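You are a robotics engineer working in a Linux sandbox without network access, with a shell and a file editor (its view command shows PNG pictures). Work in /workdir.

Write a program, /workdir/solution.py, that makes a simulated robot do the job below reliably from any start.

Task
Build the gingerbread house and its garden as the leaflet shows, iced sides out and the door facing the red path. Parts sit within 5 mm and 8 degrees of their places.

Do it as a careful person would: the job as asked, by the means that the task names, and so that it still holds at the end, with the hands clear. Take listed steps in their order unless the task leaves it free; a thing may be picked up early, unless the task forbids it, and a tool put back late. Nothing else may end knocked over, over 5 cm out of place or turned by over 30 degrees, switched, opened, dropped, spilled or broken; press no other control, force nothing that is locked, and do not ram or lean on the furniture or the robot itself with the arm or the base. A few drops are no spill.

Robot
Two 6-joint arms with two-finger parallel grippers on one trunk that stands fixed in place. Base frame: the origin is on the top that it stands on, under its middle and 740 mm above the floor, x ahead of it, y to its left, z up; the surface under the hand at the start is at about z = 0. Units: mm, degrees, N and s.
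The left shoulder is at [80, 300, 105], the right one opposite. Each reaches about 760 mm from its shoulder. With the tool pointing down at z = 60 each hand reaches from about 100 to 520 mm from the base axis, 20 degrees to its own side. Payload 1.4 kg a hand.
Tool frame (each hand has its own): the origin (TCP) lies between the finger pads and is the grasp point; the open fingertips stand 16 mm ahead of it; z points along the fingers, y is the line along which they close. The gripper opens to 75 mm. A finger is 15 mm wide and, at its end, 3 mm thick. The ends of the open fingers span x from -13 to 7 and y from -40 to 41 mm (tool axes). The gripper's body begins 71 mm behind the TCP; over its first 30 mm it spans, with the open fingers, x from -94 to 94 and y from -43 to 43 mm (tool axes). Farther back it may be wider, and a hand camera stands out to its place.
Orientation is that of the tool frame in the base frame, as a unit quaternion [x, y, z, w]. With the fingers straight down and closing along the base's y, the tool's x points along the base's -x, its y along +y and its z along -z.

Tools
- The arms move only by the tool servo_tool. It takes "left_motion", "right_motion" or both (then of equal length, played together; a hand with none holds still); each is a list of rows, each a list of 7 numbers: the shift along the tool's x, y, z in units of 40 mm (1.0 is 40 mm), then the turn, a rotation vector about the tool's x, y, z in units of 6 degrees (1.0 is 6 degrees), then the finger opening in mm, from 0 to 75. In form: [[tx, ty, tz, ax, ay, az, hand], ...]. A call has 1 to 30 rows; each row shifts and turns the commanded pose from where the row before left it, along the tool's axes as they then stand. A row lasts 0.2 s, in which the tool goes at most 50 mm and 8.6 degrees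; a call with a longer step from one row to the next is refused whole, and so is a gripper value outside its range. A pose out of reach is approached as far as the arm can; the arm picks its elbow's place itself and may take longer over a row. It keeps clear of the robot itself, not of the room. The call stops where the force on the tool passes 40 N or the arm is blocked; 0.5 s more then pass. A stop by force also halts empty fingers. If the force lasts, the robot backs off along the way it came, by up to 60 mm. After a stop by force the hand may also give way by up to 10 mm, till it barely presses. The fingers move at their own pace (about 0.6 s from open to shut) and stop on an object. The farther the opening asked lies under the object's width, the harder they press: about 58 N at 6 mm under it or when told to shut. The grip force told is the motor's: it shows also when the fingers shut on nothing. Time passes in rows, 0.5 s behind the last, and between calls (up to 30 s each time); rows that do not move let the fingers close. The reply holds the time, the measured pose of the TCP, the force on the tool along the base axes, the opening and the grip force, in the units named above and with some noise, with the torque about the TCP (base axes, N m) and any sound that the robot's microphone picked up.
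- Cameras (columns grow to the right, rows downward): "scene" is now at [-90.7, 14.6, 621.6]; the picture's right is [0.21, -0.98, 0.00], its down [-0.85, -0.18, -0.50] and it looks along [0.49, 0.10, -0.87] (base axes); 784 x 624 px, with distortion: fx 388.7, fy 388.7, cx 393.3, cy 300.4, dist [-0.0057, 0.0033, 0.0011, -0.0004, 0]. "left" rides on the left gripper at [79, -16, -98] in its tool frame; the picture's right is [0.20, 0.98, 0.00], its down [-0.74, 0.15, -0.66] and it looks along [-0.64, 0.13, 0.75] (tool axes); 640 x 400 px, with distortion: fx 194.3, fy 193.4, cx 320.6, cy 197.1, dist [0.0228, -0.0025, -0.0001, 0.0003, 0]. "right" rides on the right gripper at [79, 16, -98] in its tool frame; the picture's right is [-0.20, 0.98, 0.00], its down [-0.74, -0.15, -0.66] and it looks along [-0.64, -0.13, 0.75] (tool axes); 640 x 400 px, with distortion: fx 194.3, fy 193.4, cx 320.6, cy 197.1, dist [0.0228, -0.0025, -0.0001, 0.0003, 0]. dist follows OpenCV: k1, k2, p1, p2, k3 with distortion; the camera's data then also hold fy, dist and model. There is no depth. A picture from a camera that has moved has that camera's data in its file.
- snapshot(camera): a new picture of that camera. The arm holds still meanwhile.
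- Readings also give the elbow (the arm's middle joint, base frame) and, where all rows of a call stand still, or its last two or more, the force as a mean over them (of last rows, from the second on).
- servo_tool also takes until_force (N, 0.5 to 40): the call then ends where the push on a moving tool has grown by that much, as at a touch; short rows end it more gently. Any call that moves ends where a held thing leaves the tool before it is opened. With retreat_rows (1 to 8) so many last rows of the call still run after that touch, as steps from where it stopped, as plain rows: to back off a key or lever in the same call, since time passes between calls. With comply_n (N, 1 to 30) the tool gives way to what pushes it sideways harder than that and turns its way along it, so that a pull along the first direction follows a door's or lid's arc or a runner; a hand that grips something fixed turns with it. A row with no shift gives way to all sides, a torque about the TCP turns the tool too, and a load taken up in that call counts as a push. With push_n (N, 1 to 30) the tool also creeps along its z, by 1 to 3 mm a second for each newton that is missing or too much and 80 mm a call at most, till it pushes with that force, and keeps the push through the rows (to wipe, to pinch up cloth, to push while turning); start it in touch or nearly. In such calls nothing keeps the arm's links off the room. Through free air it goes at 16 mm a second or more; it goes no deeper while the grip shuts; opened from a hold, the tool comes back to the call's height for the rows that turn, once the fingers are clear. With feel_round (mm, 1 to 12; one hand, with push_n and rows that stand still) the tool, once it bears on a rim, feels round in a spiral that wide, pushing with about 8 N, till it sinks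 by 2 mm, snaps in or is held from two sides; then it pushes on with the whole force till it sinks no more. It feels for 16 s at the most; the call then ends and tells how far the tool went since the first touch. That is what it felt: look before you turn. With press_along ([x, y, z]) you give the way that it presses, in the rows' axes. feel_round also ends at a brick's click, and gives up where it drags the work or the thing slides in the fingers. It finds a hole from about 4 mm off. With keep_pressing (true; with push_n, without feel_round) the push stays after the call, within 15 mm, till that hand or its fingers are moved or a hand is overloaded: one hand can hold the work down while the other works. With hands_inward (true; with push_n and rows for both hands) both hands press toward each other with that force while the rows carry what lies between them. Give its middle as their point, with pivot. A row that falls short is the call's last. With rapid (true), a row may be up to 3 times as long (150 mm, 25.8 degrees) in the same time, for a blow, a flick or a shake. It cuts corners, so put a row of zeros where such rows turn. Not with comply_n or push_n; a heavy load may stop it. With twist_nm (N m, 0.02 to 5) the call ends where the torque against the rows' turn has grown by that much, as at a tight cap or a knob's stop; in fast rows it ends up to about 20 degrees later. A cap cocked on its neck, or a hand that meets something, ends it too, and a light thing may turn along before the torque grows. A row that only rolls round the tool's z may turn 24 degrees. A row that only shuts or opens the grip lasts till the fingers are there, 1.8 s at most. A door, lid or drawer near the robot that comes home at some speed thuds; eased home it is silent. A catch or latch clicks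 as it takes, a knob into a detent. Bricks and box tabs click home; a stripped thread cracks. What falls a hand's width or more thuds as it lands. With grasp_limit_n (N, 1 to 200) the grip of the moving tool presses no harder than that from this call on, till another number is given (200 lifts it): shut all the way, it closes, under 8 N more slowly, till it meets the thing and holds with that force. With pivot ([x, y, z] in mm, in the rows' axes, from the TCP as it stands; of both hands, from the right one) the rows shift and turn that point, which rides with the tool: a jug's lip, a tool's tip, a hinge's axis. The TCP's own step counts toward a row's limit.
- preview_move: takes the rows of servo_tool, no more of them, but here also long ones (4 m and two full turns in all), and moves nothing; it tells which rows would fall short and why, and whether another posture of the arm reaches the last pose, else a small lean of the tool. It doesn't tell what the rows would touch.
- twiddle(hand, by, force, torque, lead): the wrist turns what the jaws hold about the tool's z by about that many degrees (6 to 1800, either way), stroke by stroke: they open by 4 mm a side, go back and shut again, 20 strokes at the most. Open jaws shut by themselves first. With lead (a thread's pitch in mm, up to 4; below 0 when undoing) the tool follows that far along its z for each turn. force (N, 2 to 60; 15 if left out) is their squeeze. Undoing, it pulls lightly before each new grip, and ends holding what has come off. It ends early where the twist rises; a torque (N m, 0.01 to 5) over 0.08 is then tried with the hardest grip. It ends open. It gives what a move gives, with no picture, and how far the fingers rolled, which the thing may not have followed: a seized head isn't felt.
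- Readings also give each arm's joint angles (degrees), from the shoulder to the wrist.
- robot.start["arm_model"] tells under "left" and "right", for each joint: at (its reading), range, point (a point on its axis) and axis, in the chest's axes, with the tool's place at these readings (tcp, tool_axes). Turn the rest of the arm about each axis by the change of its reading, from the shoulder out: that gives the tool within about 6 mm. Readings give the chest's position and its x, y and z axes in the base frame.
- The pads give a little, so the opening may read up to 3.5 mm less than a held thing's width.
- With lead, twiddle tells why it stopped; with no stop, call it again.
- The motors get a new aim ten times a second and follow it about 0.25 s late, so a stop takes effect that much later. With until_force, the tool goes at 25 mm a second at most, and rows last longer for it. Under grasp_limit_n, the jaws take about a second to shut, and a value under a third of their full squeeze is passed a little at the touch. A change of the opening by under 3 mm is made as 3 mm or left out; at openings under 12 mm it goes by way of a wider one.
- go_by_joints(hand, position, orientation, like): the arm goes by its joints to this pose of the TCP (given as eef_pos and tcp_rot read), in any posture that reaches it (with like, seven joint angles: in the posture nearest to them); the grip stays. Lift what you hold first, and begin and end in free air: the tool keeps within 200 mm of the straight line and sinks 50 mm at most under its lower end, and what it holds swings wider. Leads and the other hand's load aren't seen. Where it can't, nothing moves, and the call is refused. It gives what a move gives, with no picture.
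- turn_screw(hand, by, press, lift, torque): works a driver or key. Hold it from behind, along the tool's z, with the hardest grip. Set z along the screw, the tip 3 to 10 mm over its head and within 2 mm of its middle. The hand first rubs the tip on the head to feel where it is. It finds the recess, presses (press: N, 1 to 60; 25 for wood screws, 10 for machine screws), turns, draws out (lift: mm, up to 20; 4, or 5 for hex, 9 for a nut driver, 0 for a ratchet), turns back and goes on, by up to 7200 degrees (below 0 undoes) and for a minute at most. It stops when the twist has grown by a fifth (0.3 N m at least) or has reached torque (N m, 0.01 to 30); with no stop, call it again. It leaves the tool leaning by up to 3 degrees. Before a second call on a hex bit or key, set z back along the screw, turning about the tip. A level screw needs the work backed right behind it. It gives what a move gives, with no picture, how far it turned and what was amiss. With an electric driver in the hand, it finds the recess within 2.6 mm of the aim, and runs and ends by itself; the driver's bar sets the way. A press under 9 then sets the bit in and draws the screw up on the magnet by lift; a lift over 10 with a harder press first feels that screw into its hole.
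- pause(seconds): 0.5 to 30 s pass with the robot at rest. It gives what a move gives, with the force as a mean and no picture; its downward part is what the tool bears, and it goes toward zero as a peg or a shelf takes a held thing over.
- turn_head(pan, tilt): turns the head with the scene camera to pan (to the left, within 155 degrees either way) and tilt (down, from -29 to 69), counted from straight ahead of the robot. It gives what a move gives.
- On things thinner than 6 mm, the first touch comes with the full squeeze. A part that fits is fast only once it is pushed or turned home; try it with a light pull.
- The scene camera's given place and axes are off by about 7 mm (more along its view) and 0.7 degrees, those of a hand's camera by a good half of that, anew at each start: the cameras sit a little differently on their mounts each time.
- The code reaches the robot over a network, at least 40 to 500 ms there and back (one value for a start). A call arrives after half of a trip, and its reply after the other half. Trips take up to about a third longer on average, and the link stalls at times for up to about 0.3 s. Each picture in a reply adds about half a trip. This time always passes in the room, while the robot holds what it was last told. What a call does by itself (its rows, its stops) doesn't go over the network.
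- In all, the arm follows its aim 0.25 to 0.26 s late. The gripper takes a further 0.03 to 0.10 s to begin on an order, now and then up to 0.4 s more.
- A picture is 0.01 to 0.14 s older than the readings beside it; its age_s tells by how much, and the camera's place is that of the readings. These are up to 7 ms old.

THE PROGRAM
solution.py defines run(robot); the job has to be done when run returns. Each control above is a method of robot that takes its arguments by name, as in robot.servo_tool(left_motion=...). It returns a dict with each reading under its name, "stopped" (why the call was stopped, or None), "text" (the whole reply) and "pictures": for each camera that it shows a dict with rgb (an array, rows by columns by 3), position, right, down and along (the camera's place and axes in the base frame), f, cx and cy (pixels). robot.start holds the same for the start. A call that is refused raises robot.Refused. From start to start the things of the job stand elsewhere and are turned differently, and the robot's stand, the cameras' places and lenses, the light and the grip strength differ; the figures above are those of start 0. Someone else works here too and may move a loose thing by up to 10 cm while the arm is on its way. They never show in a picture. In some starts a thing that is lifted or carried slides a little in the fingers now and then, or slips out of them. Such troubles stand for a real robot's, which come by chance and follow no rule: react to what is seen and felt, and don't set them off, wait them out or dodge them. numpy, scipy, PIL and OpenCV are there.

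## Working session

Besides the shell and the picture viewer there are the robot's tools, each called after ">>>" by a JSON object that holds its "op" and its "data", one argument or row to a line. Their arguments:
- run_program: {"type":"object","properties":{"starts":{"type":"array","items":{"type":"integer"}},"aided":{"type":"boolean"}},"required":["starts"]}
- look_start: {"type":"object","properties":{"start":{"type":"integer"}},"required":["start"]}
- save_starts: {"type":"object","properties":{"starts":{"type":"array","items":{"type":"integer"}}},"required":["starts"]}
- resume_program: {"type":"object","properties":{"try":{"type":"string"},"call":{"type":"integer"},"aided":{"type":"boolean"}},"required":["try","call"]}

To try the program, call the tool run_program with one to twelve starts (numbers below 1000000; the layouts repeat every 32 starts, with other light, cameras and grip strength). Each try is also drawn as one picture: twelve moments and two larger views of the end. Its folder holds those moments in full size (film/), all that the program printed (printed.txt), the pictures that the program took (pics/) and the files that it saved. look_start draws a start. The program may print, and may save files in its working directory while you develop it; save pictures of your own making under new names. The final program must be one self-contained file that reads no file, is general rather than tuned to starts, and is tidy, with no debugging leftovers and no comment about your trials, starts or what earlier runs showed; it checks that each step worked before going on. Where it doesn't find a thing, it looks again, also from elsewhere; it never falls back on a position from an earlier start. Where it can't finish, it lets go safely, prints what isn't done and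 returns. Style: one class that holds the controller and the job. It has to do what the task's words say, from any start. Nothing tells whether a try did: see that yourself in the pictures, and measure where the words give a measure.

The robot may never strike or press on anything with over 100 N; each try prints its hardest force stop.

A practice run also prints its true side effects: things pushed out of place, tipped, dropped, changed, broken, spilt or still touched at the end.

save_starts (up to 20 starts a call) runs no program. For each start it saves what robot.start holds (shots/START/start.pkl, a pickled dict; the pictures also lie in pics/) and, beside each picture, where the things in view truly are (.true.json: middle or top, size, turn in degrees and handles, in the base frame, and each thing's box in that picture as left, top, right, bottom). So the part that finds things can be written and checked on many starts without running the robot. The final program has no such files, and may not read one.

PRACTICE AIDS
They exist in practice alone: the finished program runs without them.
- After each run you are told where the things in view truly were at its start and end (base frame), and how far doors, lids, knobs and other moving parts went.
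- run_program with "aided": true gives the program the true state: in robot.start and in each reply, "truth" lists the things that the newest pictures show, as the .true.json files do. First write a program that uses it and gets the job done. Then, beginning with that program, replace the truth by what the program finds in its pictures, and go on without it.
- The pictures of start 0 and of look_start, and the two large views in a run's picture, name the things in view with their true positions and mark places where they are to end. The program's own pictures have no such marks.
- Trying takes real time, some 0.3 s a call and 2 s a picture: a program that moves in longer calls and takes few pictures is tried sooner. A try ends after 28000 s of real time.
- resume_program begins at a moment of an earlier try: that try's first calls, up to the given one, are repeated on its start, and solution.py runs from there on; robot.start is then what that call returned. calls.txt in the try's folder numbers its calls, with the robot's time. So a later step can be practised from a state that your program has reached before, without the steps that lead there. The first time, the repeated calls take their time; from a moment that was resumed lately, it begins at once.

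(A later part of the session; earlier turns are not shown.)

```bash
cd /workdir/dev; cat ../src/6_find.py ../src/7_motion.py
```

```text
    # ------------------------------------------------------------ finding things

    def scan(self, view, thing, guesses, covariance, least):
        """Tries the thing at each guessed pose, and takes the best fit if it has that much evidence."""
        before, best = (thing.parent, thing.pose, self.covariance.copy()), None
        for guess in guesses:
            self.reset(thing, None, guess, covariance)
            result = self.fit(view, thing)
            if result and result.quality > SEEN_WELL and result.evidence > (best.evidence if best else least):
                best, best.guess = result, guess
        thing.parent, thing.pose, self.covariance = before
        if best:
            self.reset(thing, None, best.guess, covariance)
            self.accept(view, thing, best)
            thing.found = True
        return best is not None

    def locate(self, view, top, guesses, covariance):
        """Looks for the board or a tray with the parts that stand on it, unless it shows where it was."""
        bare, load = top.shape, [part for part in self.parts if part.parent is top]
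        top.shape = group([(bare, np.eye(4))] + [(part.shape, part.pose) for part in load])
        for part in load:
            part.found = False
        still = top.found and self.fit(view, top, top.slack)
        if not top.found or still and still.quality < 0.45 and len(still.edges) > 100:
            self.scan(view, top, guesses, covariance, 45 if top is self.board else 30)
        top.shape = bare
        for part in load:
            part.found = top.found

    def patches(self, view, part):
        """Places on the table, board or trays where the picture shows a patch of the part's tint and size."""
        camera, kind_ = self.where(view.camera), part.kind
        middles, areas = blobs(view, kind_.tint)
        middles, areas = middles[areas > 8], areas[areas > 8]
        if not len(areas):
            return []
        eye, rays = camera[:3, 3], sight_lines(view, middles) @ camera[:3, :3].T
        height = apply(kind_.rests[0], kind_.mark)[0, 2]
        depths = (height + BOARD_TOP - eye[2]) / np.minimum(rays[:, 2], -1e-3)
        ground = self.ground(eye + depths[:, None] * rays)
        depths = (height + ground - eye[2]) / np.minimum(rays[:, 2], -1e-3)
        spots = eye + depths[:, None] * rays
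        misfit = np.abs(np.log(areas * (depths / view.focal[0]) ** 2 / length(rays) / kind_.patch))
        free = self.clearance(np.c_[spots, np.zeros(len(spots))][:, None], self.obstacles(part)) > 1
        good = (misfit < 1.1) & free & (spots[:, 0] > -30) & (spots[:, 0] < 740) & (np.abs(spots[:, 1]) < 900)
        good &= ~self.obstruction(view, part)(spots - height * UP + 3 * UP)
        return [np.r_[spots[k, :2], ground[k]] for k in np.argsort(misfit) if good[k]][:4]

    def spot(self, view, part, nearby=False):
        """Looks for a part that lies loose anywhere in the picture, or only near where it is thought to be."""
        spots = [p for p in self.patches(view, part) if not nearby or length(p - self.middle(part)) < 60]
        guesses = [shift(*p) @ turn @ rest for p in spots for rest in part.kind.rests for turn in SPINS[::2]]
        seen = self.scan(view, part, guesses + [self.where(part)] * 3 * nearby, spread(5, 9), least=3)
        if seen:
            part.station, part.slack, part.looks = None, ASTRAY, 0
        return seen

    def viewpoints(self, arm, target, distances, count, elevation=40):
        """Joint readings, clear of everything, at which the hand's camera has the target ahead of the fingers."""
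        def draw(low, high):
            return self.random.uniform(low, high, count)
        pan = np.degrees(np.arctan2(target[1] - 300 * arm.side, target[0] - 60))
        turns = spin("z", pan + draw(-25, 25)) @ spin("y", draw(-50, 0)) @ spin("x", draw(-30, 30)) @ spin("z", draw(-100, 100))
        cameras = turns @ POINT_DOWN @ arm.camera.pose
        sights = unit(np.c_[draw(-0.4, 0.4), draw(-0.65, -0.2), np.ones(count)]) * draw(*distances)[:, None]
        cameras[:, :3, 3] = target - np.einsum("nij,nj->ni", cameras[:, :3, :3], sights)
        cameras = cameras[unit(cameras[:, :3, 3] - target)[:, 2] > np.sin(elevation * DEGREE)]
        joints = solve_joints(arm.side, cameras @ inverse(arm.camera.pose)) - self.joint_error(arm, arm.joints)
        joints = joints[joint_room(joints) > 8][:250]
        joints = joints[tool_pose(arm.side, joints)[:, 2, 3] > 75]
        return joints[self.arm_clearance(arm, joints) > 32] if len(joints) else joints

    def gain(self, arm, joints, thing):
        """How much a picture from these joint readings would tell about the thing."""
        now, arm.joints = arm.joints, joints
        view = Record(camera=arm.camera, **HAND_LENS)
        pose = inverse(self.where(arm.camera)) @ self.where(thing)
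        edges, doubt = self.edges_in_sight(view, thing)(pose), self.doubt(thing, arm.camera)
        arm.joints = now
        _, normals, _, slopes = linearise(view, pose, edges)
        slopes = np.einsum("ni,nij->nj", normals, slopes) * min(1, 60 / (len(edges) + 1)) ** 0.5
        return np.linalg.slogdet(np.eye(6) + 3 * slopes.T @ slopes @ doubt)[1] + 2 * np.log(len(edges) + 1)

    def face(self, arm, thing, nearest=130.0, elevation=35):
        """Moves the hand to where its camera learns most about the thing. False if it cannot get there."""
        if thing is not self.other(arm).held:
            self.make_room(arm)
        for widen in (1, 1.5, 2):
            choices = self.viewpoints(arm, self.middle(thing), np.array([1, 1.65]) * nearest * widen, 2000, elevation)[:24]
            if len(choices):
                merits = [self.gain(arm, q, thing) - np.abs(q - arm.joints).max() / 60 for q in choices]
                if self.reaches(arm, choices[np.argmax(merits)]):
                    return True
        return False

    def reaches(self, arm, viewpoint):
        try:
            self.travel(arm, viewpoint)
        except Hemmed:
            return False
        return True

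    def other(self, arm):
        return self.arms["right" if arm.side > 0 else "left"]

    def nearer_arm(self, point):
        return self.arms["left" if point[1] > 0 else "right"]

    def rest_on_ground(self, part):
        """Takes in that a loose part touches the table, the board or a tray."""
        pose, points = self.where(part), part.shape.edges["point"]
        world = apply(pose, points)
        grounds = self.ground(world + [[(7, 7, 0)], [(7, -7, 0)], [(-7, 7, 0)], [(-7, -7, 0)]])
        for heights, sign in ((world[:, 2] - grounds.min(0), -1), (world[:, 2] - grounds.max(0), 1)):
            lowest = np.argmin(heights)
            if -0.3 < sign * heights[lowest] < 8:
                slopes = np.r_[pose[2, :3], np.cross(points[lowest], pose[2, :3])]
                return self.constrain(part, None, slopes[None], heights[[lowest]], 0.5)

    def tell_ends(self, view, part, lead):
        """Turns a gumdrop end over end in the filter if the pictures speak for it; returns by how much they do."""
        fits = []
        for _ in range(2):
            fits.append(self.fit(view, part, ASTRAY / 9))
            self.attach(part, part.parent, END_OVER_END)
        lead += fits[0].evidence - fits[1].evidence if all(fits) else 0
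        if lead < 0:
            self.attach(part, part.parent, END_OVER_END)
        return abs(lead)

    def inspect(self, part):
        """Learns a loose part's pose from close by, or finds that it is not there."""
        arm, misses = self.nearer_arm(self.middle(part)), 0
        lead = 0 if "gumdrop" in part.name else np.inf
        for _ in range(6):
            if not self.face(arm, part, max(110, length(part.shape.high - part.shape.low) * 0.8)):
                break
            view = self.take_view(arm.camera)
            if part.looks and self.observe(view, part) or self.spot(view, part, nearby=True):
                part.looks += 1
                lead = lead if lead > 12 else self.tell_ends(view, part, lead)
            elif misses:
                part.found = False
                raise Trouble(f"the {part.name} is not where it was seen")
            else:
                misses = 1
            if part.looks >= 3 and lead > 5:
                break
        self.rest_on_ground(part)

    def search_views(self, near):
        """Pictures from the head, and then from both hands over the table, beginning near a point."""
        for arm in self.arms.values():
            self.park(arm)
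        for y in sorted((-450, 0, 450), key=lambda y: abs(y - near[1])):
            yield self.overview(y)
        board = self.where(self.board)[1, 3] if self.board.found else 0
        targets = [np.array([x, board + y, 0]) for x in (150, 370, 590) for y in range(-560, 561, 224)]
        for target in sorted(targets, key=lambda p: length(p - near)) if self.surroundings else ():
            arm = self.nearer_arm(target)
            self.make_room(arm)
            choices = self.viewpoints(arm, target, (230, 400), 3000)
            if len(choices):
                eyes = (tool_pose(arm.side, choices) @ arm.camera.pose)[:, :3, 3]
                if self.reaches(arm, choices[np.argmax(unit(eyes - target)[:, 2])]):
                    yield self.take_view(arm.camera)

    def search(self, parts):
        """Looks around till these parts are found."""
        for view in self.search_views(self.middle(parts[0])):
            if view.camera.white is not None and all([part.found or self.spot(view, part) for part in parts]):
                return
        raise Trouble("cannot find the " + ", ".join(part.name for part in parts if not part.found))

    def overview(self, y):
        """A picture from the head, turned to that side of the table."""
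        if y != self.gaze:
            pan, tilt = np.degrees([np.arctan2(y, 420), np.arctan2(620, np.hypot(420, y))])
            self.read(self.robot.turn_head(pan=float(pan), tilt=float(tilt)))
            self.gaze = y
        return self.take_view(self.scene)

    def loose_parts(self):
        return [part for part in self.parts if part.parent is None]

    def find_board_and_trays(self):
        for view in self.search_views(np.zeros(3)):
            guesses = [shift(335, y, BOARD_TOP) @ spin("z", yaw) for y in range(-360, 361, 60) for yaw in (-9, 9)]
            self.locate(view, self.board, guesses, spread((28, 25, 0.3), (0.1, 0.1, 6)))
            for name, side in (("tray", -1), ("rack", 1)) if self.board.found else ():
                guesses = [shift(x, self.where(self.board)[1, 3] + side * y, TRAY_TOP)
                           for x in (295, 330, 365) for y in range(250, 401, 30)]
                self.locate(view, self.trays[name], guesses, spread((15, 12, 0.3), (0.1, 0.1, 5)))
            if all(top.found for top in self.tops):
                return
        raise Trouble("cannot find the board and both trays")

    def review(self):
        """Checks from the head that nothing has been moved, and looks for what has."""
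        view = self.overview(round(self.where(self.board)[1, 3] / 150) * 150)
        for top in self.tops:
            guesses = [shift(x, y, 0) @ self.where(top) @ spin("z", yaw)
                       for x in range(-90, 91, 45) for y in range(-90, 91, 45) for yaw in (-14, 0, 14)]
            self.locate(view, top, guesses, spread((18, 18, 0.3), (0.1, 0.1, 6)))
        for part in self.loose_parts():
            part.found = part.found and not self.has_gone(view, part)
        for part in self.loose_parts():
            part.found or self.spot(view, part)

    def has_gone(self, view, part):
        """Whether a loose part's place is in plain sight, with no patch of its tint there."""
        centre = apply(self.where(part), part.kind.mark)
        around = centre + 14 * np.array([(1, 0, 0), (-1, 0, 0), (0, 1, 0), (0, -1, 0), (0, 0, 0)]) + 3 * UP
        local = apply(inverse(self.where(view.camera)), around)
        if self.obstruction(view, part)(around).any() or not in_picture(view, local).all():
            return False
        middles, areas = blobs(view, part.kind.tint)
        reach = (12 + part.kind.patch ** 0.5 / 4) * view.focal[0] / local[-1, 2]
        return not (length(middles[areas > 5] - project(view, local[-1])) < reach).any()

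    def survey(self):
        """Finds everything, and learns the errors of arms and cameras from close views of the board and trays."""
        for arm in self.arms.values():
            self.glide(arm, shift(-15, 0, 45) @ self.where(arm) @ spin("y", -15))
        self.find_board_and_trays()
        self.surroundings = [(SHAPES[form], self.where(self.trays["tray"]) @ pose) for form, pose in SURROUNDINGS.items()]
        for view in itertools.islice(self.search_views(np.zeros(3)), 3):
            for part in self.loose_parts():
                part.found or self.spot(view, part)
        for arm, name in zip(self.arms.values(), ("rack", "tray")):
            stock = [part for part in self.parts if part.parent is self.trays[name]]
            for thing in [self.board] * 4 + [stock[0], stock[3], stock[-1 if name == "rack" else 6]]:
                if self.face(arm, thing, 170):
                    self.look(arm.camera, *([thing] if thing is self.board else stock))

    # ------------------------------------------------------------ moving

    def read(self, reply):
        for hand, arm in self.arms.items():
            self.track_arm(arm, read_joints(hand, reply))
            arm.width = reply[hand + "_gripper_width"]

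    def rows(self, arm, path):
        poses = tool_pose(arm.side, np.vstack([arm.command, path]))
        steps = [to_twist(step) / ROW_UNITS for step in inverse(poses[:-1]) @ poses[1:]]
        return {arm.name + "_motion": [[*map(float, step), float(arm.opening)] for step in steps]}

    def permitted(self, arm, path):
        """Whether the robot can follow the path without meeting itself."""
        picks = np.linspace(0, len(path) - 1, min(len(path), 30)).round().astype(int)
        return "would meet" not in self.robot.preview_move(**self.rows(arm, path[picks]))["text"]

    def play(self, arm, path, **options):
        """Commands the joint angles of the path, one row each."""
        arm.parked = False
        for start in range(0, len(path), 30):
            piece = path[start:start + 30]
            reply = self.robot.servo_tool(**self.rows(arm, piece), **options)
            self.read(reply)
            arm.command = piece[-1]
            stop = reply["stopped"] or ("out of reach" in reply["text"] and "a pose was out of reach")
            if stop:
                arm.command, arm.trust = arm.joints, 0.0
            if arm.held and arm.width < 2.5:
                self.lose(arm)
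            if stop:
                raise Trouble(f"the {arm.name} arm stopped: {stop}")

    def shaken(self, path, strengths):
        """The path with a dither that frees the joints from their friction."""
        return path + np.outer(strengths * (-1.0) ** np.arange(len(path)), DITHER)

    def settle(self, arm, path, strengths, free=True):
        """Plays the path, and lets the dither die away at its end so that the arm rests where it is told to be. In
        free air that also shows where the robot takes its command to be, which is otherwise only summed up."""
        rest = np.tile(path[-1], (8, 1))
        self.play(arm, self.shaken(np.vstack([path, rest]), np.r_[np.broadcast_to(strengths, len(path)), np.linspace(1, 0, 8)]))
        if free:
            arm.command = arm.command + (1 - arm.trust) * (arm.joints - arm.command)
            arm.trust = 0.6

    def glide(self, arm, pose, step=7.0, free=True):
        """Takes the tool along a straight line to the pose."""
        start = self.arm_pose(arm, arm.command)
        twist = to_twist(inverse(start) @ pose)
        count = int(max(length(twist[:3]) / step, length(twist[3:]) / (1.8 * DEGREE))) + 1
        path = np.array([self.aim(arm, start @ from_twist(share * twist)) for share in np.arange(1, count + 1) / count])
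        if joint_room(path).min() < 1:
            raise Trouble(f"the {arm.name} arm cannot reach that far")
        self.settle(arm, path, 0.85, free)

    def obstacles(self, *ignored):
        held = [arm.held for arm in self.arms.values()]
        things = self.known() + [part for part in self.parts if part.ghost and not part.found]
        things = [thing for thing in things if not any(thing is other for other in [*ignored, *held])]
        return self.surroundings + [(thing.shape, self.where(thing)) for thing in things]

    def clearance(self, balls, obstacles, robot=np.vstack([POLE_BALLS, BASE_BALLS]), most=45.0, table=True):
        """The least gap, up to a limit, between each set of balls and the table, the obstacles and the robot."""
        centres, radii = balls[..., :3].reshape(-1, 3), balls[..., 3].ravel()
        gaps = np.minimum(centres[:, 2] - radii, most) if table else np.full(len(radii), most)
        low, high = centres - (radii + most)[:, None], centres + (radii + most)[:, None]
        floor, roof = low.min(0), high.max(0)
        for form, pose in obstacles:
            hull = apply(pose, form.hull)
            if (hull.min(0) < roof).all() and (hull.max(0) > floor).all():
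                near = np.flatnonzero(((low < hull.max(0)) & (high > hull.min(0))).all(1))
                gaps[near] = np.minimum(gaps[near], surface_distance(form, apply(inverse(pose), centres[near])) - radii[near])
        for *centre, radius in robot[((robot[:, :3] + robot[:, 3:] > floor) & (robot[:, :3] - robot[:, 3:] < roof)).all(1)]:
            near = np.flatnonzero((low[:, 2] < centre[2] + radius) & (np.abs(centres[:, 1] - centre[1]) < radius + 2 * most))
            gaps[near] = np.minimum(gaps[near], length(centres[near] - centre) - radius - radii[near])
        return gaps.reshape(balls.shape[:-1]).min(-1)

    def self_gap(self, arm, joints, both=True):
        """The room between the hand's bounds and the robot, with or without its other arm, at each posture."""
        other = self.other(arm)
        robot = [link_balls(other.side, other.joints), carried(tool_pose(other.side, other.joints), HAND_BOUNDS)]
        robot = np.vstack([POLE_BALLS, BASE_BALLS, *robot * both])
        balls = np.concatenate([carried(tool_pose(arm.side, joints), HAND_BOUNDS), link_balls(arm.side, joints)[:, 4:]], 1)
        return np.minimum(self.clearance(balls, [], robot, table=False), fold_gap(arm.side, joints, HAND_BOUNDS))

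    def arm_clearance(self, arm, joints, berth=0.0):
        """The room around the arm and what it holds at each of these joint readings; the robot itself is given
        a wider berth if asked."""
        own = self.self_gap(arm, joints) + 14 - berth
        joints = joints + self.joint_error(arm, joints.mean(0))
        balls = hand_balls(arm.side, arm.width if arm.held else max(arm.width, arm.opening))
        if arm.held:
            hull = apply(arm.jaws.pose @ arm.held.pose, arm.held.shape.hull)
            balls = np.vstack([balls, np.c_[hull, np.zeros(len(hull))]])
        tools, folded = from_twist(arm.errors[24:]) @ tool_pose(arm.side, joints), fold_gap(arm.side, joints, balls)
        balls = np.concatenate([carried(tools, balls), link_balls(arm.side, joints)[:, 4:]], 1)
        other = self.other(arm)
        robot = [POLE_BALLS, BASE_BALLS, link_balls(other.side, other.joints), carried(self.where(other), HAND_BOUNDS)]
        return np.min([self.clearance(balls, self.obstacles(), np.vstack(robot)), 2 * folded, own], 0)

    def leg(self, arm, start, goal, ends, berth):
        """Closely spaced joint readings from start to goal, the room at each, and a cost that grows with tightness.
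        Less room will do near the ends of the whole way, given as (tool position, room there)."""
        distance = length((goal - start) * JOINT_REACH)
        path = np.linspace(start, goal, int(distance / 14) + 2)
        gaps, tips = self.arm_clearance(arm, path, berth), tool_pose(arm.side, path)[:, :3, 3]
        needed = np.min([np.minimum(min(0.6 * gap, gap - 2) + 0.04 * length(tips - tip), 14) for tip, gap in ends], 0)
        tightness = np.mean((np.maximum(30 - gaps, 0) / 8) ** 2)
        return Record(path=path, gaps=gaps, cost=30 + distance * (1 + tightness) if (gaps > needed).all() else np.inf)

    def raised(self, arm, joints):
        """Postures with the tool higher up."""
        pose = tool_pose(arm.side, joints)
        lifted = solve_joints(arm.side, shift(0, 0, np.array([25, 55, 90, 140])) @ pose)
        backed = solve_joints(arm.side, pose @ shift(0, 0, np.array([-35, -80])))
        leaned = joints + [(0, -s, e, p, 0, 0) for s, e, p in ((5, 1, 0), (10, 4, 2), (17, 7, 0), (28, 14, 0))]
        upright = [(joints[0] + pan, *fold, 0, joints[5]) for pan in (-20, 0, 20) for fold in ((-25, 85, 80), (5, 55, 80))]
        return np.vstack([lifted, backed, leaned, upright])

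    def route(self, arm, goal, berth):
        """A clear way through joint space: the cheapest chain of legs over raised and random postures."""
        nodes = np.array([arm.command, goal])
        ends = list(zip(tool_pose(arm.side, nodes)[:, :3, 3], self.arm_clearance(arm, nodes, berth)))
        extra, legs = np.vstack([self.raised(arm, joints) for joints in nodes]), {}
        for _ in range(5):
            extra = extra[joint_room(extra) > 2]
            if len(extra):
                nodes = np.vstack([nodes, extra[self.arm_clearance(arm, extra, berth) > min(ends[0][1], ends[1][1], 14) - 1]])
            guesses = cdist(nodes * JOINT_REACH, nodes * JOINT_REACH) + 30
            heights = tool_pose(arm.side, nodes)[:, 2, 3]
            doubts = 0.05 + np.exp(-(heights + heights[:, None]) / 160)
            for trial in range(70):
                costs = guesses * (1 + trial * doubts)
                for pair, leg in legs.items():
                    costs[pair] = leg.cost
                before, chain = dijkstra(costs, indices=0, return_predecessors=True)[1], [1]
                while chain[0] > 0:
                    chain.insert(0, before[chain[0]])
                if chain[0] < 0:
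                    break
                untried = [pair for pair in zip(chain, chain[1:]) if pair not in legs]
                if not untried:
                    return [legs[pair] for pair in zip(chain, chain[1:])]
                for pair in untried:
                    legs[pair] = self.leg(arm, *nodes[list(pair)], ends, berth)
            extra = nodes[self.random.integers(len(nodes), size=30)]
            extra = extra + self.random.normal((0, -6, 2, 0, 0, 0), 10, (30, 6)) * self.random.uniform(0.2, 1.3, (30, 1))
        raise Hemmed(f"no clear way for the {arm.name} arm")

    def paced(self, arm, legs):
        """Rows of joint readings and the room there; slow where there is little room, and toward the end."""
        rows = []
        for leg in legs:
            poses = tool_pose(arm.side, leg.path)
            steps = inverse(poses[:-1]) @ poses[1:]
            sweeps = Rotation.from_matrix(steps[:, :3, :3]).magnitude() / DEGREE
            gaps = np.minimum(leg.gaps[1:], leg.gaps[:-1])
            times = np.max([length(steps[:, :3, 3]) / np.clip(gaps, 8, 42), sweeps / np.clip(gaps / 4, 2.5, 7.5),
                            np.abs(np.diff(leg.path[:, :3], axis=0)).max(1) / 5], 0)
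            if leg is legs[-1]:
                times *= 1 + 2 * np.exp(-np.cumsum(times[::-1])[::-1] / 0.8)
            clock = np.r_[0, np.cumsum(times + 1e-6)]
            ticks = np.linspace(0, clock[-1], int(clock[-1]) + 2)[1:]
            rows += list(np.transpose([np.interp(ticks, clock, column) for column in np.c_[leg.path, leg.gaps].T]))
        return np.array(rows)

    def travel(self, arm, goal, settle=False, beyond=()):
        """Goes to the joint readings by a clear way, with dither where there is little room. The robot has to
        permit that way, and the postures beyond it."""
        for berth in (0, 15, 30):
            rows = self.paced(arm, self.route(arm, goal, berth))
            if self.permitted(arm, np.vstack([rows[:, :6], *beyond])):
                break
        else:
            raise Hemmed(f"the {arm.name} arm would meet the robot")
        strengths = np.r_[0.6 * (rows[:-1, 6] < 13), 0]
        arm.way_back = np.vstack([rows[-2::-1, :6], arm.command])
        if settle:
            self.settle(arm, rows[:, :6], strengths)
        else:
            self.play(arm, self.shaken(rows[:, :6], strengths))

    def park(self, arm):
        if not arm.parked:
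            self.travel(arm, PARK * [arm.side, 1, 1, 1, 1, 1])
            arm.parked = True

    def make_room(self, arm):
        self.park(self.other(arm))
```

```bash
cd /workdir/dev; cat ../src/9_job.py
```

```text
    # ------------------------------------------------------------ handling a part

    def stray(self, part):
        """Notes that a part is not where it belongs, and has to be looked for."""
        self.attach(part, None)
        if part.station:
            part.station.part = None
        part.ghost = part.station is not None
        part.found, part.station, part.slack, part.looks = False, None, ASTRAY, 0

    def lose(self, arm):
        part, arm.held, arm.opening, arm.trust = arm.held, None, 30.0, 0.0
        self.stray(part)
        raise Trouble(f"the {part.name} slipped out of the {arm.name} hand")

    def grip(self, arm, opening):
        arm.opening = opening
        self.play(arm, np.array([arm.command]), grasp_limit_n=GRIP_FORCE)

    def approach(self, arm, part, grasp, place):
        """Brings the open hand onto the part, correcting by pictures."""
        self.make_room(arm)
        arm.opening = min(grasp.width + part.spare, 75)
        for attempt in range(2):
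            before, tool = self.middle(part), self.where(part) @ grasp.pose
            lifted = self.at_station(place, place.depth + HOVER) @ grasp.pose
            beyond = [self.aim(arm, pose) for pose in (tool, lifted)]
            self.travel(arm, self.aim(arm, self.withdrawn(arm, part, place, tool)), settle=True, beyond=beyond)
            if self.look(arm.camera, part) is not False or attempt:
                break
            self.confirm(arm, part) if part.parent else self.inspect(part)
            if length(self.middle(part) - before) > 4:
                raise Trouble(f"the {part.name} has moved")
        for attempt in range(2):
            if not attempt or mismatch(self.where(arm), self.where(part) @ grasp.pose)[0] > 0.9:
                if part.parent is None:
                    self.rest_on_ground(part)
                self.glide(arm, self.where(part) @ grasp.pose, free=False)
            if not attempt:
                self.look(arm.camera, part)

    def pick(self, arm, part, grasp):
        """Takes the part and lifts it clear."""
        place = self.departure(part)
        place.pose = np.eye(4)
        self.approach(arm, part, grasp, place)
        start = self.arm_pose(arm, arm.command)
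        back = self.withdrawn(arm, part, place, start)
        free, high = (self.at_station(place, place.depth + h) @ inverse(self.where(part)) @ start for h in (3, HOVER))
        self.grip(arm, 0.0)
        if not -4.5 < arm.width - grasp.width < 2.5:
            self.grip(arm, min(grasp.width + part.spare, 75))
            self.glide(arm, back)
            part.looks = 0
            raise Trouble(f"the fingers missed the {part.name}")
        self.take(arm, part, grasp)
        if place.aside.any():
            self.glide(arm, free, step=4, free=False)
        self.glide(arm, high, step=4)

    def take(self, arm, part, grasp):
        """Notes that the part is in the jaws, which have centred it."""
        if part.parent:
            self.loosen(part.parent, ON_TABLE)
        if part.station:
            part.station.part, part.station = None, None
        arm.held, arm.span, arm.trust = part, grasp.width, 0.0
        self.attach(part, arm.jaws)
        self.loosen(part, turned(spread((0.25, 1.5, 0.25), (2, 0.4, 2)), shift(0, 0, -8) @ part.pose))
        part.slack = turned(9 * IN_JAWS, shift(0, 0, -8) @ part.pose)
        across = part.pose[1, :3]
        slopes = np.c_[np.tile(across, (len(grasp.pinch), 1)), np.cross(grasp.pinch, across)]
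        self.constrain(part, arm.jaws, slopes, apply(part.pose, grasp.pinch)[:, 1], 0.08)

    def tool_for(self, arm, pose):
        """The tool's pose that gives the held part this one."""
        return pose @ inverse(arm.jaws.pose @ arm.held.pose)

    def heights_over(self, part, place):
        """How far each of the part's feet is from the station, along the way out of it."""
        way, feet = self.where(place.parent)[:3, :3] @ place.way, part.kind.feet
        return (apply(self.where(part), feet) - apply(self.at_station(place), feet).mean(0)) @ way

    def choose_station(self, arm, part, options):
        """Takes from the options the best station for the part as it truly sits in the jaws, and renames its axes
        to suit. None if there is no such station."""
        hold = [Record(pose=inverse(arm.jaws.pose @ part.pose), width=arm.width, cost=0)]
        costs = np.array([self.grasp_costs(arm, part, place, hold)[:, 0] + to_go for place, to_go in options])
        if not np.isfinite(costs).any():
            return None
        choice, turn = np.unravel_index(np.argmin(costs), costs.shape)
        part.slack = turned(part.slack, inverse(part.kind.turns[turn]))
        self.attach(part, arm.jaws, inverse(part.kind.turns[turn]))
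        return options.pop(choice)[0]

    def carriers(self, place):
        return [place.parent] + [seat.part for seat, _ in place.anchors]

    def watch(self, arm, *others):
        """Updates the held part, which may have slid far in the fingers, and these other things."""
        view, part = self.take_view(arm.camera), arm.held
        seen = [self.observe(view, thing) for thing in others if thing]
        if self.observe(view, part) is False:
            result = self.fit(view, part, 9 * part.slack)
            if result and result.quality > SEEN_WELL + 0.08:
                self.accept(view, part, result)
        return seen

    def second_opinion(self, arm, place):
        """Looks at the held part with the other hand, from the side that tells most."""
        other = self.other(arm)
        if self.face(other, arm.held, elevation=10):
            self.look(other.camera, *self.carriers(place), arm.held)
            self.play(other, other.way_back)

    def line_up(self, arm, part, place, height):
        """Brings the held part to that height over the station, correcting by pictures."""
        sights = []
        for attempt in range(4):
            sights += self.watch(arm, *self.carriers(place))[:1]
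            if sights == [False, False]:
                raise Trouble("the board is not where it was")
            if attempt and length(self.miss(part, place)) < 0.3 + 0.2 * attempt:
                break
            self.glide(arm, self.tool_for(arm, self.at_station(place, height)))

    def miss(self, part, place):
        """How far the part is to the side of its way into the station."""
        way, foot = self.where(place.parent)[:3, :3] @ place.way, part.kind.feet.mean(0)
        return np.cross((apply(self.where(part), foot) - apply(self.at_station(place), foot))[0], way)

    def insert(self, arm, part, place):
        """Brings the held part home at the station, trying a little to each side where it does not go in."""
        def press(height, nudge, step):
            self.glide(arm, self.tool_for(arm, self.at_station(place, height) @ shift(*nudge, 0)), step, free=False)
            return self.heights_over(part, place).max()

        self.make_room(arm)
        hover, home = (self.aim(arm, self.tool_for(arm, self.at_station(place, h))) for h in (place.depth + HOVER, 0))
        self.travel(arm, hover, settle=True, beyond=[home])
        for attempt, nudge in enumerate(NUDGES if place.depth else NUDGES[:2]):
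            if attempt in (1, 5) and place.depth or part.name == "roof" and place.depth and not attempt:
                self.watch(arm, *self.carriers(place))
                self.loosen(part, part.slack / 4)
                self.second_opinion(arm, place)
            self.line_up(arm, part, place, place.depth + 5)
            if place.aside.any() or any(nudge):
                press(place.depth + 2, nudge, 3)
            entered = not place.depth or press(place.depth - 8, nudge, 1.8) < place.depth - 2.2
            if entered:
                press(-1, (0, 0), 2 + place.depth / 20)
                self.watch(arm, place.parent)
                if self.heights_over(part, place).max() < (4 if place.depth else 6):
                    return
            if place.parent:
                self.loosen(place.parent, ON_TABLE / 4)
            self.glide(arm, self.tool_for(arm, self.at_station(place, place.depth + 5)), 4)
        self.glide(arm, self.tool_for(arm, self.at_station(place, place.depth + HOVER)))
        raise Trouble(f"the {part.name} does not go in")

    def release(self, arm, part, place):
        """Lets go of the part, draws back and checks that it stays."""
        back = self.withdrawn(arm, part, place, self.arm_pose(arm, arm.command))
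        if place.parent:
            self.reset(part, place.parent, inverse(self.where(place.parent)) @ self.at_station(place), self.play_in_seat(part))
        else:
            self.attach(part, None)
            self.loosen(part, ASTRAY / 2)
        arm.held, arm.trust, part.station, place.part, part.looks, part.slack = None, 0.0, place, part, 0, ASTRAY
        self.grip(arm, min(arm.width + part.spare, 75))
        self.glide(arm, back)
        if place.parent:
            self.confirm(arm, part)

    def play_in_seat(self, part):
        round_ = len(part.kind.turns) > 2
        return turned(spread(0.8, 3.5) if round_ else IN_SLOT, shift(*-part.kind.feet.mean(0)))

    def sits_well(self, part):
        """Whether the part is estimated to be at its station."""
        pose, target = self.where(part), self.at_station(part.station)
        offset = cdist(apply(pose, part.kind.feet), apply(target, part.kind.feet)).min(1).max()
        return offset < 4.5 and (part.kind.turns[:, 2, 2] * (pose[:3, 2] @ target[:3, 2])).max() > np.cos(12 * DEGREE)

    def confirm(self, arm, part):
        """Checks by pictures, if need be from other sides, that the part stands at its station."""
        sights = []
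        for attempt in range(4):
            if attempt and not self.face(arm, part):
                break
            sights.append(self.look(arm.camera, part.parent, part))
            if sights[-1] and self.sits_well(part):
                return
        if len(sights) - sights.count(None) > 1:
            self.stray(part)
            part.found = sights.count(True) > 1
            raise Trouble(f"the {part.name} does not sit in its place")

    def put_down(self, arm, part, options):
        """Sets the held part down at the best station that works; failing all, anywhere as it is held."""
        for _ in range(7):
            place = self.choose_station(arm, part, options) if options else None
            if place is None:
                held = self.where(part) * [1, 1, 1, 0] + shift(0, 0, 0) * [0, 0, 0, 1]
                rests = [shift(0, 0, -apply(held, part.shape.hull)[:, 2].min()) @ held]
                options = [(place, toll) for rests, toll in ((part.kind.rests, 0), (rests, 50))
                           for place in self.resting_places(part, 30, rests)]
                continue
            try:
                self.insert(arm, part, place)
            except Trouble as trouble:
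                if not arm.held:
                    raise
                self.note_setback(part, trouble)
                self.review()
            else:
                return self.release(arm, part, place)
        raise Trouble(f"cannot put the {part.name} down")

    def move_part(self, part, seat, direct=True):
        """One pick and place that brings the part to its seat, or nearer to it."""
        if part.parent is None:
            self.inspect(part)
        origin = part.station or station(None, self.where(part))
        plan = self.plan(part, seat, direct)
        arm = plan.arm
        try:
            self.pick(arm, part, plan.grasp)
        except Trouble as trouble:
            if not arm.held:
                raise
            self.note_setback(part, trouble)
        self.watch(arm)
        self.put_down(arm, part, plan.options + [(origin, 200)])

    def let_go(self, arm):
        """Lowers the held part till it touches something, and leaves it there."""
        for _ in range(12):
            lowest = apply(self.where(arm.held), arm.held.shape.hull)
            drop = self.clearance(np.c_[lowest, np.zeros(len(lowest))][None], self.obstacles())[0]
            if min(drop, self.arm_clearance(arm, arm.command[None])[0]) < 2:
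                break
            with contextlib.suppress(Trouble):
                self.glide(arm, shift(0, 0, -min(drop, 20)) @ self.arm_pose(arm, arm.command))
        part, arm.held = arm.held, None
        if part:
            self.stray(part)
        self.grip(arm, min(arm.width + 14, 75))

    # ------------------------------------------------------------ the job

    def note_setback(self, part, trouble):
        print("Trying again:", trouble)
        part.setbacks += 1
        part.berth += 7 * isinstance(trouble, Hemmed)

    def is_placed(self, part):
        return any(seat.part is part for seat in self.seats)

    def over_board(self, part):
        local = apply(inverse(self.where(self.board)) @ self.where(part), part.shape.hull)
        return part.found and (np.abs(local[:, :2]) < self.board.shape.high[:2] - 5).all(1).any()

    def next_move(self, seat):
        """The move that is due for this seat: clearing the board comes first."""
        spare = [part for part in self.parts if part.name == seat.form and not self.is_placed(part)]
        part = max(spare, key=lambda part: (-part.setbacks // 3, part.parent is self.board or self.over_board(part),
                                            self.middle(part)[1]))
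        for other in self.loose_parts():
            if other is not part and other.setbacks < 4 and (self.over_board(other) or not other.found):
                goal = [goal for goal in self.seats if goal.form == other.name][-1]
                return other, station(self.board, goal.pose, goal.depth, goal.way), False
        return part, seat, True

    def fill(self, seat):
        """Works on a seat till its part is in it."""
        for _ in range(14):
            if seat.part or not all(self.carriers(seat)):
                break
            self.review()
            part, goal, direct = self.next_move(seat)
            try:
                if part.found:
                    self.move_part(part, goal, direct)
                else:
                    self.search([part])
            except Trouble as trouble:
                self.note_setback(part, trouble)
                self.empty_hands()
                if part.setbacks > 8:
                    break

    def empty_hands(self):
        for arm in self.arms.values():
            if arm.held:
                self.let_go(arm)

    def check_house(self):
        """Looks the work over from all round; a part that is not in its seat any more goes back on the list."""
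        doubtful = [seat.part for seat in self.seats if seat.part]
        while doubtful:
            part = doubtful.pop()
            arm = self.nearer_arm(self.middle(part))
            try:
                if self.face(arm, part, 160):
                    view = self.take_view(arm.camera)
                    self.observe(view, self.board)
                    doubtful = [other for other in doubtful if not (self.observe(view, other) and self.sits_well(other))]
                    self.confirm(arm, part)
            except Trouble as trouble:
                self.note_setback(part, trouble)

    def build(self):
        self.survey()
        for _ in range(3):
            for seat in self.seats:
                self.fill(seat)
            self.check_house()
            if all(seat.part for seat in self.seats):
                break
            for part in self.parts:
                part.setbacks, part.berth = min(part.setbacks, 2), 0.0

    def run(self):
        """Does the job; whatever comes of it, ends with the hands empty and out of the way."""
        steps = [self.build, self.empty_hands] + [functools.partial(self.park, arm) for arm in self.arms.values()]
        for step in steps:
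            try:
                step()
            except (Trouble, self.robot.Refused) as trouble:
                print("Giving up:", trouble)
        missing = [seat.name for seat in self.seats if not seat.part]
        print("Not in place: " + ", ".join(missing) if missing else "The house and its garden are built.")


def run(robot):
    Builder(robot).run()
```

```bash
cd /workdir/dev; cat ../src/8_plan.py; cat ev.sh lg.sh
```

```text
    # ------------------------------------------------------------ choosing grasps and stations

    def at_station(self, place, height=0.0):
        """A part's pose at the station, or that far along the way out of it."""
        offset = place.way * height + place.aside * max(0.0, height - place.depth - 2)
        for seat, point in place.anchors:
            moved = apply(seat.part.pose, np.array(point, float)) - apply(seat.pose, np.array(point, float))
            offset = offset + moved[0] * [1, 1, 0] / len(place.anchors)
        return self.where(place.parent) @ shift(*offset) @ place.pose

    def departure(self, part):
        """The station that a part is at, as it truly stands or lies there."""
        origin, world = part.station or station(None, None), self.where(part)
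        axes = world[:3, :3].T @ self.where(origin.parent)[:3, :3]
        level = np.degrees(np.arctan2(world[2, 1], world[2, 0])) if len(part.kind.turns) > 2 else 0
        return station(part, spin("z", level), origin.depth, axes @ origin.way, axes @ origin.aside)

    def withdrawn(self, arm, part, place, tools):
        """Where the open hand comes from and goes to, for these tool poses on the part at the station: with the
        fingertips clear of the part, and tilted between its jaws as far as the joints need it."""
        pose = self.at_station(place)
        way = self.where(place.parent)[:3, :3] @ place.way
        rise = (apply(pose, part.shape.hull) @ way).max() - tools[..., :3, 3] @ way + 28
        options = np.array([shift(*np.multiply.outer(way, rise)) @ tools @ spin("y", tilt) for tilt in (0, 12, -12, 25, -25)])
        rooms = np.minimum(self.room(arm, options), 9)
        return np.take_along_axis(options, rooms.argmax(0)[None, ..., None, None], 0)[0]

    def room(self, arm, tools):
        return joint_room(solve_joints(arm.side, tools) - self.joint_error(arm, JOINT_MIDDLE))

    def grasp_costs(self, arm, part, place, holds):
        """How awkward each grasp (columns) is with the part in each of its turns (rows) at the station."""
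        holds_at = part.kind.turns[:, None] @ np.array([grasp.pose for grasp in holds])
        tools = self.at_station(place) @ holds_at
        usable = (tools[..., 2, 2] < -0.3) & (np.abs(tools[..., 2, 1]) < (0.8 if place.depth else 0.35))
        usable[usable] = self.room(arm, tools[usable]) > LEAST_ROOM
        tools, widths = tools[usable], np.broadcast_to([grasp.width for grasp in holds], usable.shape)[usable]
        stages = np.array([tools, self.at_station(place, place.depth + HOVER) @ holds_at[usable],
                           self.withdrawn(arm, part, place, tools)])
        room = self.room(arm, stages).min(0)
        gaps = np.where(room > LEAST_ROOM, 8.0, LEAST_GAP)
        itself = [(part.shape, self.at_station(place))]
        for width, (stage, also) in itertools.product(np.unique(widths), zip(stages, (itself, [], []))):
            hand = hand_balls(arm.side, min(width + part.spare, 75))
            hand[:, 3] += 0.03 * length(hand[:, :3] - 16 * UP)
            chosen = (gaps > LEAST_GAP) & (widths == width)
            if chosen.any():
                joints = solve_joints(arm.side, stage[chosen])
                balls = np.concatenate([carried(stage[chosen], hand), link_balls(arm.side, joints)[:, 7:]], 1)
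                gaps[chosen] = np.min([gaps[chosen], (self.self_gap(arm, joints, False) + 2 - part.berth) / 3,
                                       self.clearance(balls, self.obstacles(part) + also, most=8.0)], 0)
        reach = length(tools[:, :2, 3] - [60, 300 * arm.side])
        awkward = 10 / np.maximum(gaps, 1) + 12 * np.maximum(1 - gaps, 0) + 14 / np.maximum(room - 1, 0.1)
        awkward += (reach / 520) ** 4 + 2 * (1 + tools[:, 2, 2])
        costs = np.full(usable.shape, np.inf)
        costs[usable] = np.where(gaps > LEAST_GAP, awkward, np.inf)
        return costs + [grasp.cost for grasp in holds]

    def resting_places(self, part, count, rests):
        """Free places on the table or a tray where the part can be laid down in one of these poses."""
        hull, board = part.shape.hull[::3], self.where(self.board)
        spots = np.c_[self.random.uniform(90, 420, 1500), self.random.uniform(-330, 480, 1500), np.zeros(1500)]
        spots[:, 2] = self.ground(spots)
        rests = np.array(rests)[self.random.integers(len(rests), size=1500)]
        poses = shift(*spots.T) @ spin("z", self.random.uniform(0, 360, 1500)) @ rests
        points = apply(poses, hull)
        wider = points + 10 * unit((points - spots[:, None]) * [1, 1, 0])
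        good = (self.ground(wider) == spots[:, 2:]).all(1) & (spots[:, 2] != board[2, 3])
        good &= spots[:, 1] < self.where(self.trays["rack"])[1, 3] + 130
        poses, points = poses[good], points[good]
        balls = np.concatenate([points, np.zeros(points.shape[:2] + (1,))], -1)
        gaps = self.clearance(balls, self.obstacles(part, *self.tops), table=False)
        chosen = np.flatnonzero(gaps > 14)[:count]
        return [station(None, poses[k], toll=6 + 60 / gaps[k] + 2 * (poses[k, 2, 3] > TRAY_TOP)) for k in chosen]

    def lodgings(self, part, seat):
        """Other empty seats and slots that the part can stand in for a while."""
        forms = LODGINGS.get(part.name, (part.name,))
        seats = [other for other in self.seats + self.slots if other is not seat and other.form in forms
                 and not other.part and all(carrier.part for carrier, _ in other.anchors)]
        turns = FLIPS if len(part.kind.turns) == 1 else FLIPS[:1]
        return [Record(**{**vars(other), "pose": other.pose @ turn, "toll": 9.0})
                for other in seats for turn in turns]

    def plan(self, part, seat, direct=True):
        """The best next move for the part, with the jaws opened wide unless there is too little room for that."""
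        plans = []
        for part.spare in (ROOMY, SNUG):
            plans.append(self.weigh_moves(part, seat, direct))
            if plans[-1].cost < 24:
                break
        best = min(plans, key=lambda plan: plan.cost + 4 * (plan.spare == SNUG))
        if not np.isfinite(best.cost):
            raise Trouble(f"no way to take the {part.name} to its place")
        part.spare = best.spare
        self.attach(part, part.parent, best.turn)
        return best

    def weigh_moves(self, part, seat, direct):
        """The arm, grasp and stations for the next move of the part toward its seat, with as few regrasps as will do.
        The stations come with the cost that is still to go from there."""
        holds, arms = part.kind.grasps, list(self.arms.values())

        def costs_at(place):
            return np.concatenate([self.grasp_costs(arm, part, place, holds) for arm in arms], 1)

        origin = self.departure(part)
        taking = costs_at(origin)
        taking += self.random.exponential(4 * part.setbacks + 1e-6, taking.shape)
        places, costs = [seat], [costs_at(seat).min(0)]
        if not direct or (taking.min(0) + costs[0]).min() > 17:
            standing = part.name != "roof" and len(part.kind.turns) <= 2
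            places += self.lodgings(part, seat) if standing else self.resting_places(part, 50, part.kind.rests)
            costs += [costs_at(place).min(0) for place in places[1:]]
        costs, to_go = np.array(costs), np.r_[0, np.full(len(places) - 1, np.inf)]
        for _ in range(3):
            holding = (costs + to_go[:, None]).min(0)
            to_go[1:] = (costs[1:] + holding).min(1) + [place.toll for place in places[1:]]
        if not direct:
            to_go = np.r_[np.inf, np.minimum(to_go[1:], 99)]
        totals = taking + (costs + to_go[:, None]).min(0)
        turn, choice = np.unravel_index(np.argmin(totals), totals.shape)
        order = np.argsort(np.minimum(costs[:, choice], 1e3) + to_go)[:8]
        return Record(arm=arms[choice // len(holds)], grasp=holds[choice % len(holds)], cost=totals.min(), spare=part.spare,
                      options=[(places[k], to_go[k]) for k in order], turn=origin.pose @ part.kind.turns[turn])

#!/bin/bash
# ev.sh logid [from to]: events
d=$(ls -d /workdir/logs/*$1* | tail -1)
grep -E "^[0-9]" $d/log.txt | awk -v a=${2:-0} -v b=${3:-99999} '$1+0>=a && $1+0<=b' | grep -vE " MOVE | plan " | sed -E 's/ t[0-9]+//; s/ +/ /g; s/\[ /[/g; s/ \]/]/g; s/TROUBLE (the )?/!/; s/PUT .* > /+/' | ( [ -z "$V" ] && sed -E 's/^([0-9]+ \+.*) \[.*/\1/' || cat ) | awk '{n=$1; $1=""; if($0==p){c++} else {if(c)printf "x%d",c+1; printf "; %s%s",n,$0; c=0}; p=$0} END{if(c)printf "x%d",c+1; print ""}'
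#!/bin/bash
# lg.sh logdir from to : compact log
d=$(ls -d /workdir/logs/*$1* | tail -1)
awk -v a=$2 -v b=$3 '$1+0>=a && $1+0<=b' $d/log.txt | grep -v " jaws True" | sed -E 's/ +/ /g; s/ sd \[.*//; s/ play//; s/\[ /[/g; s/ \]/]/g' | tr -d "'" | cut -c1-140
```

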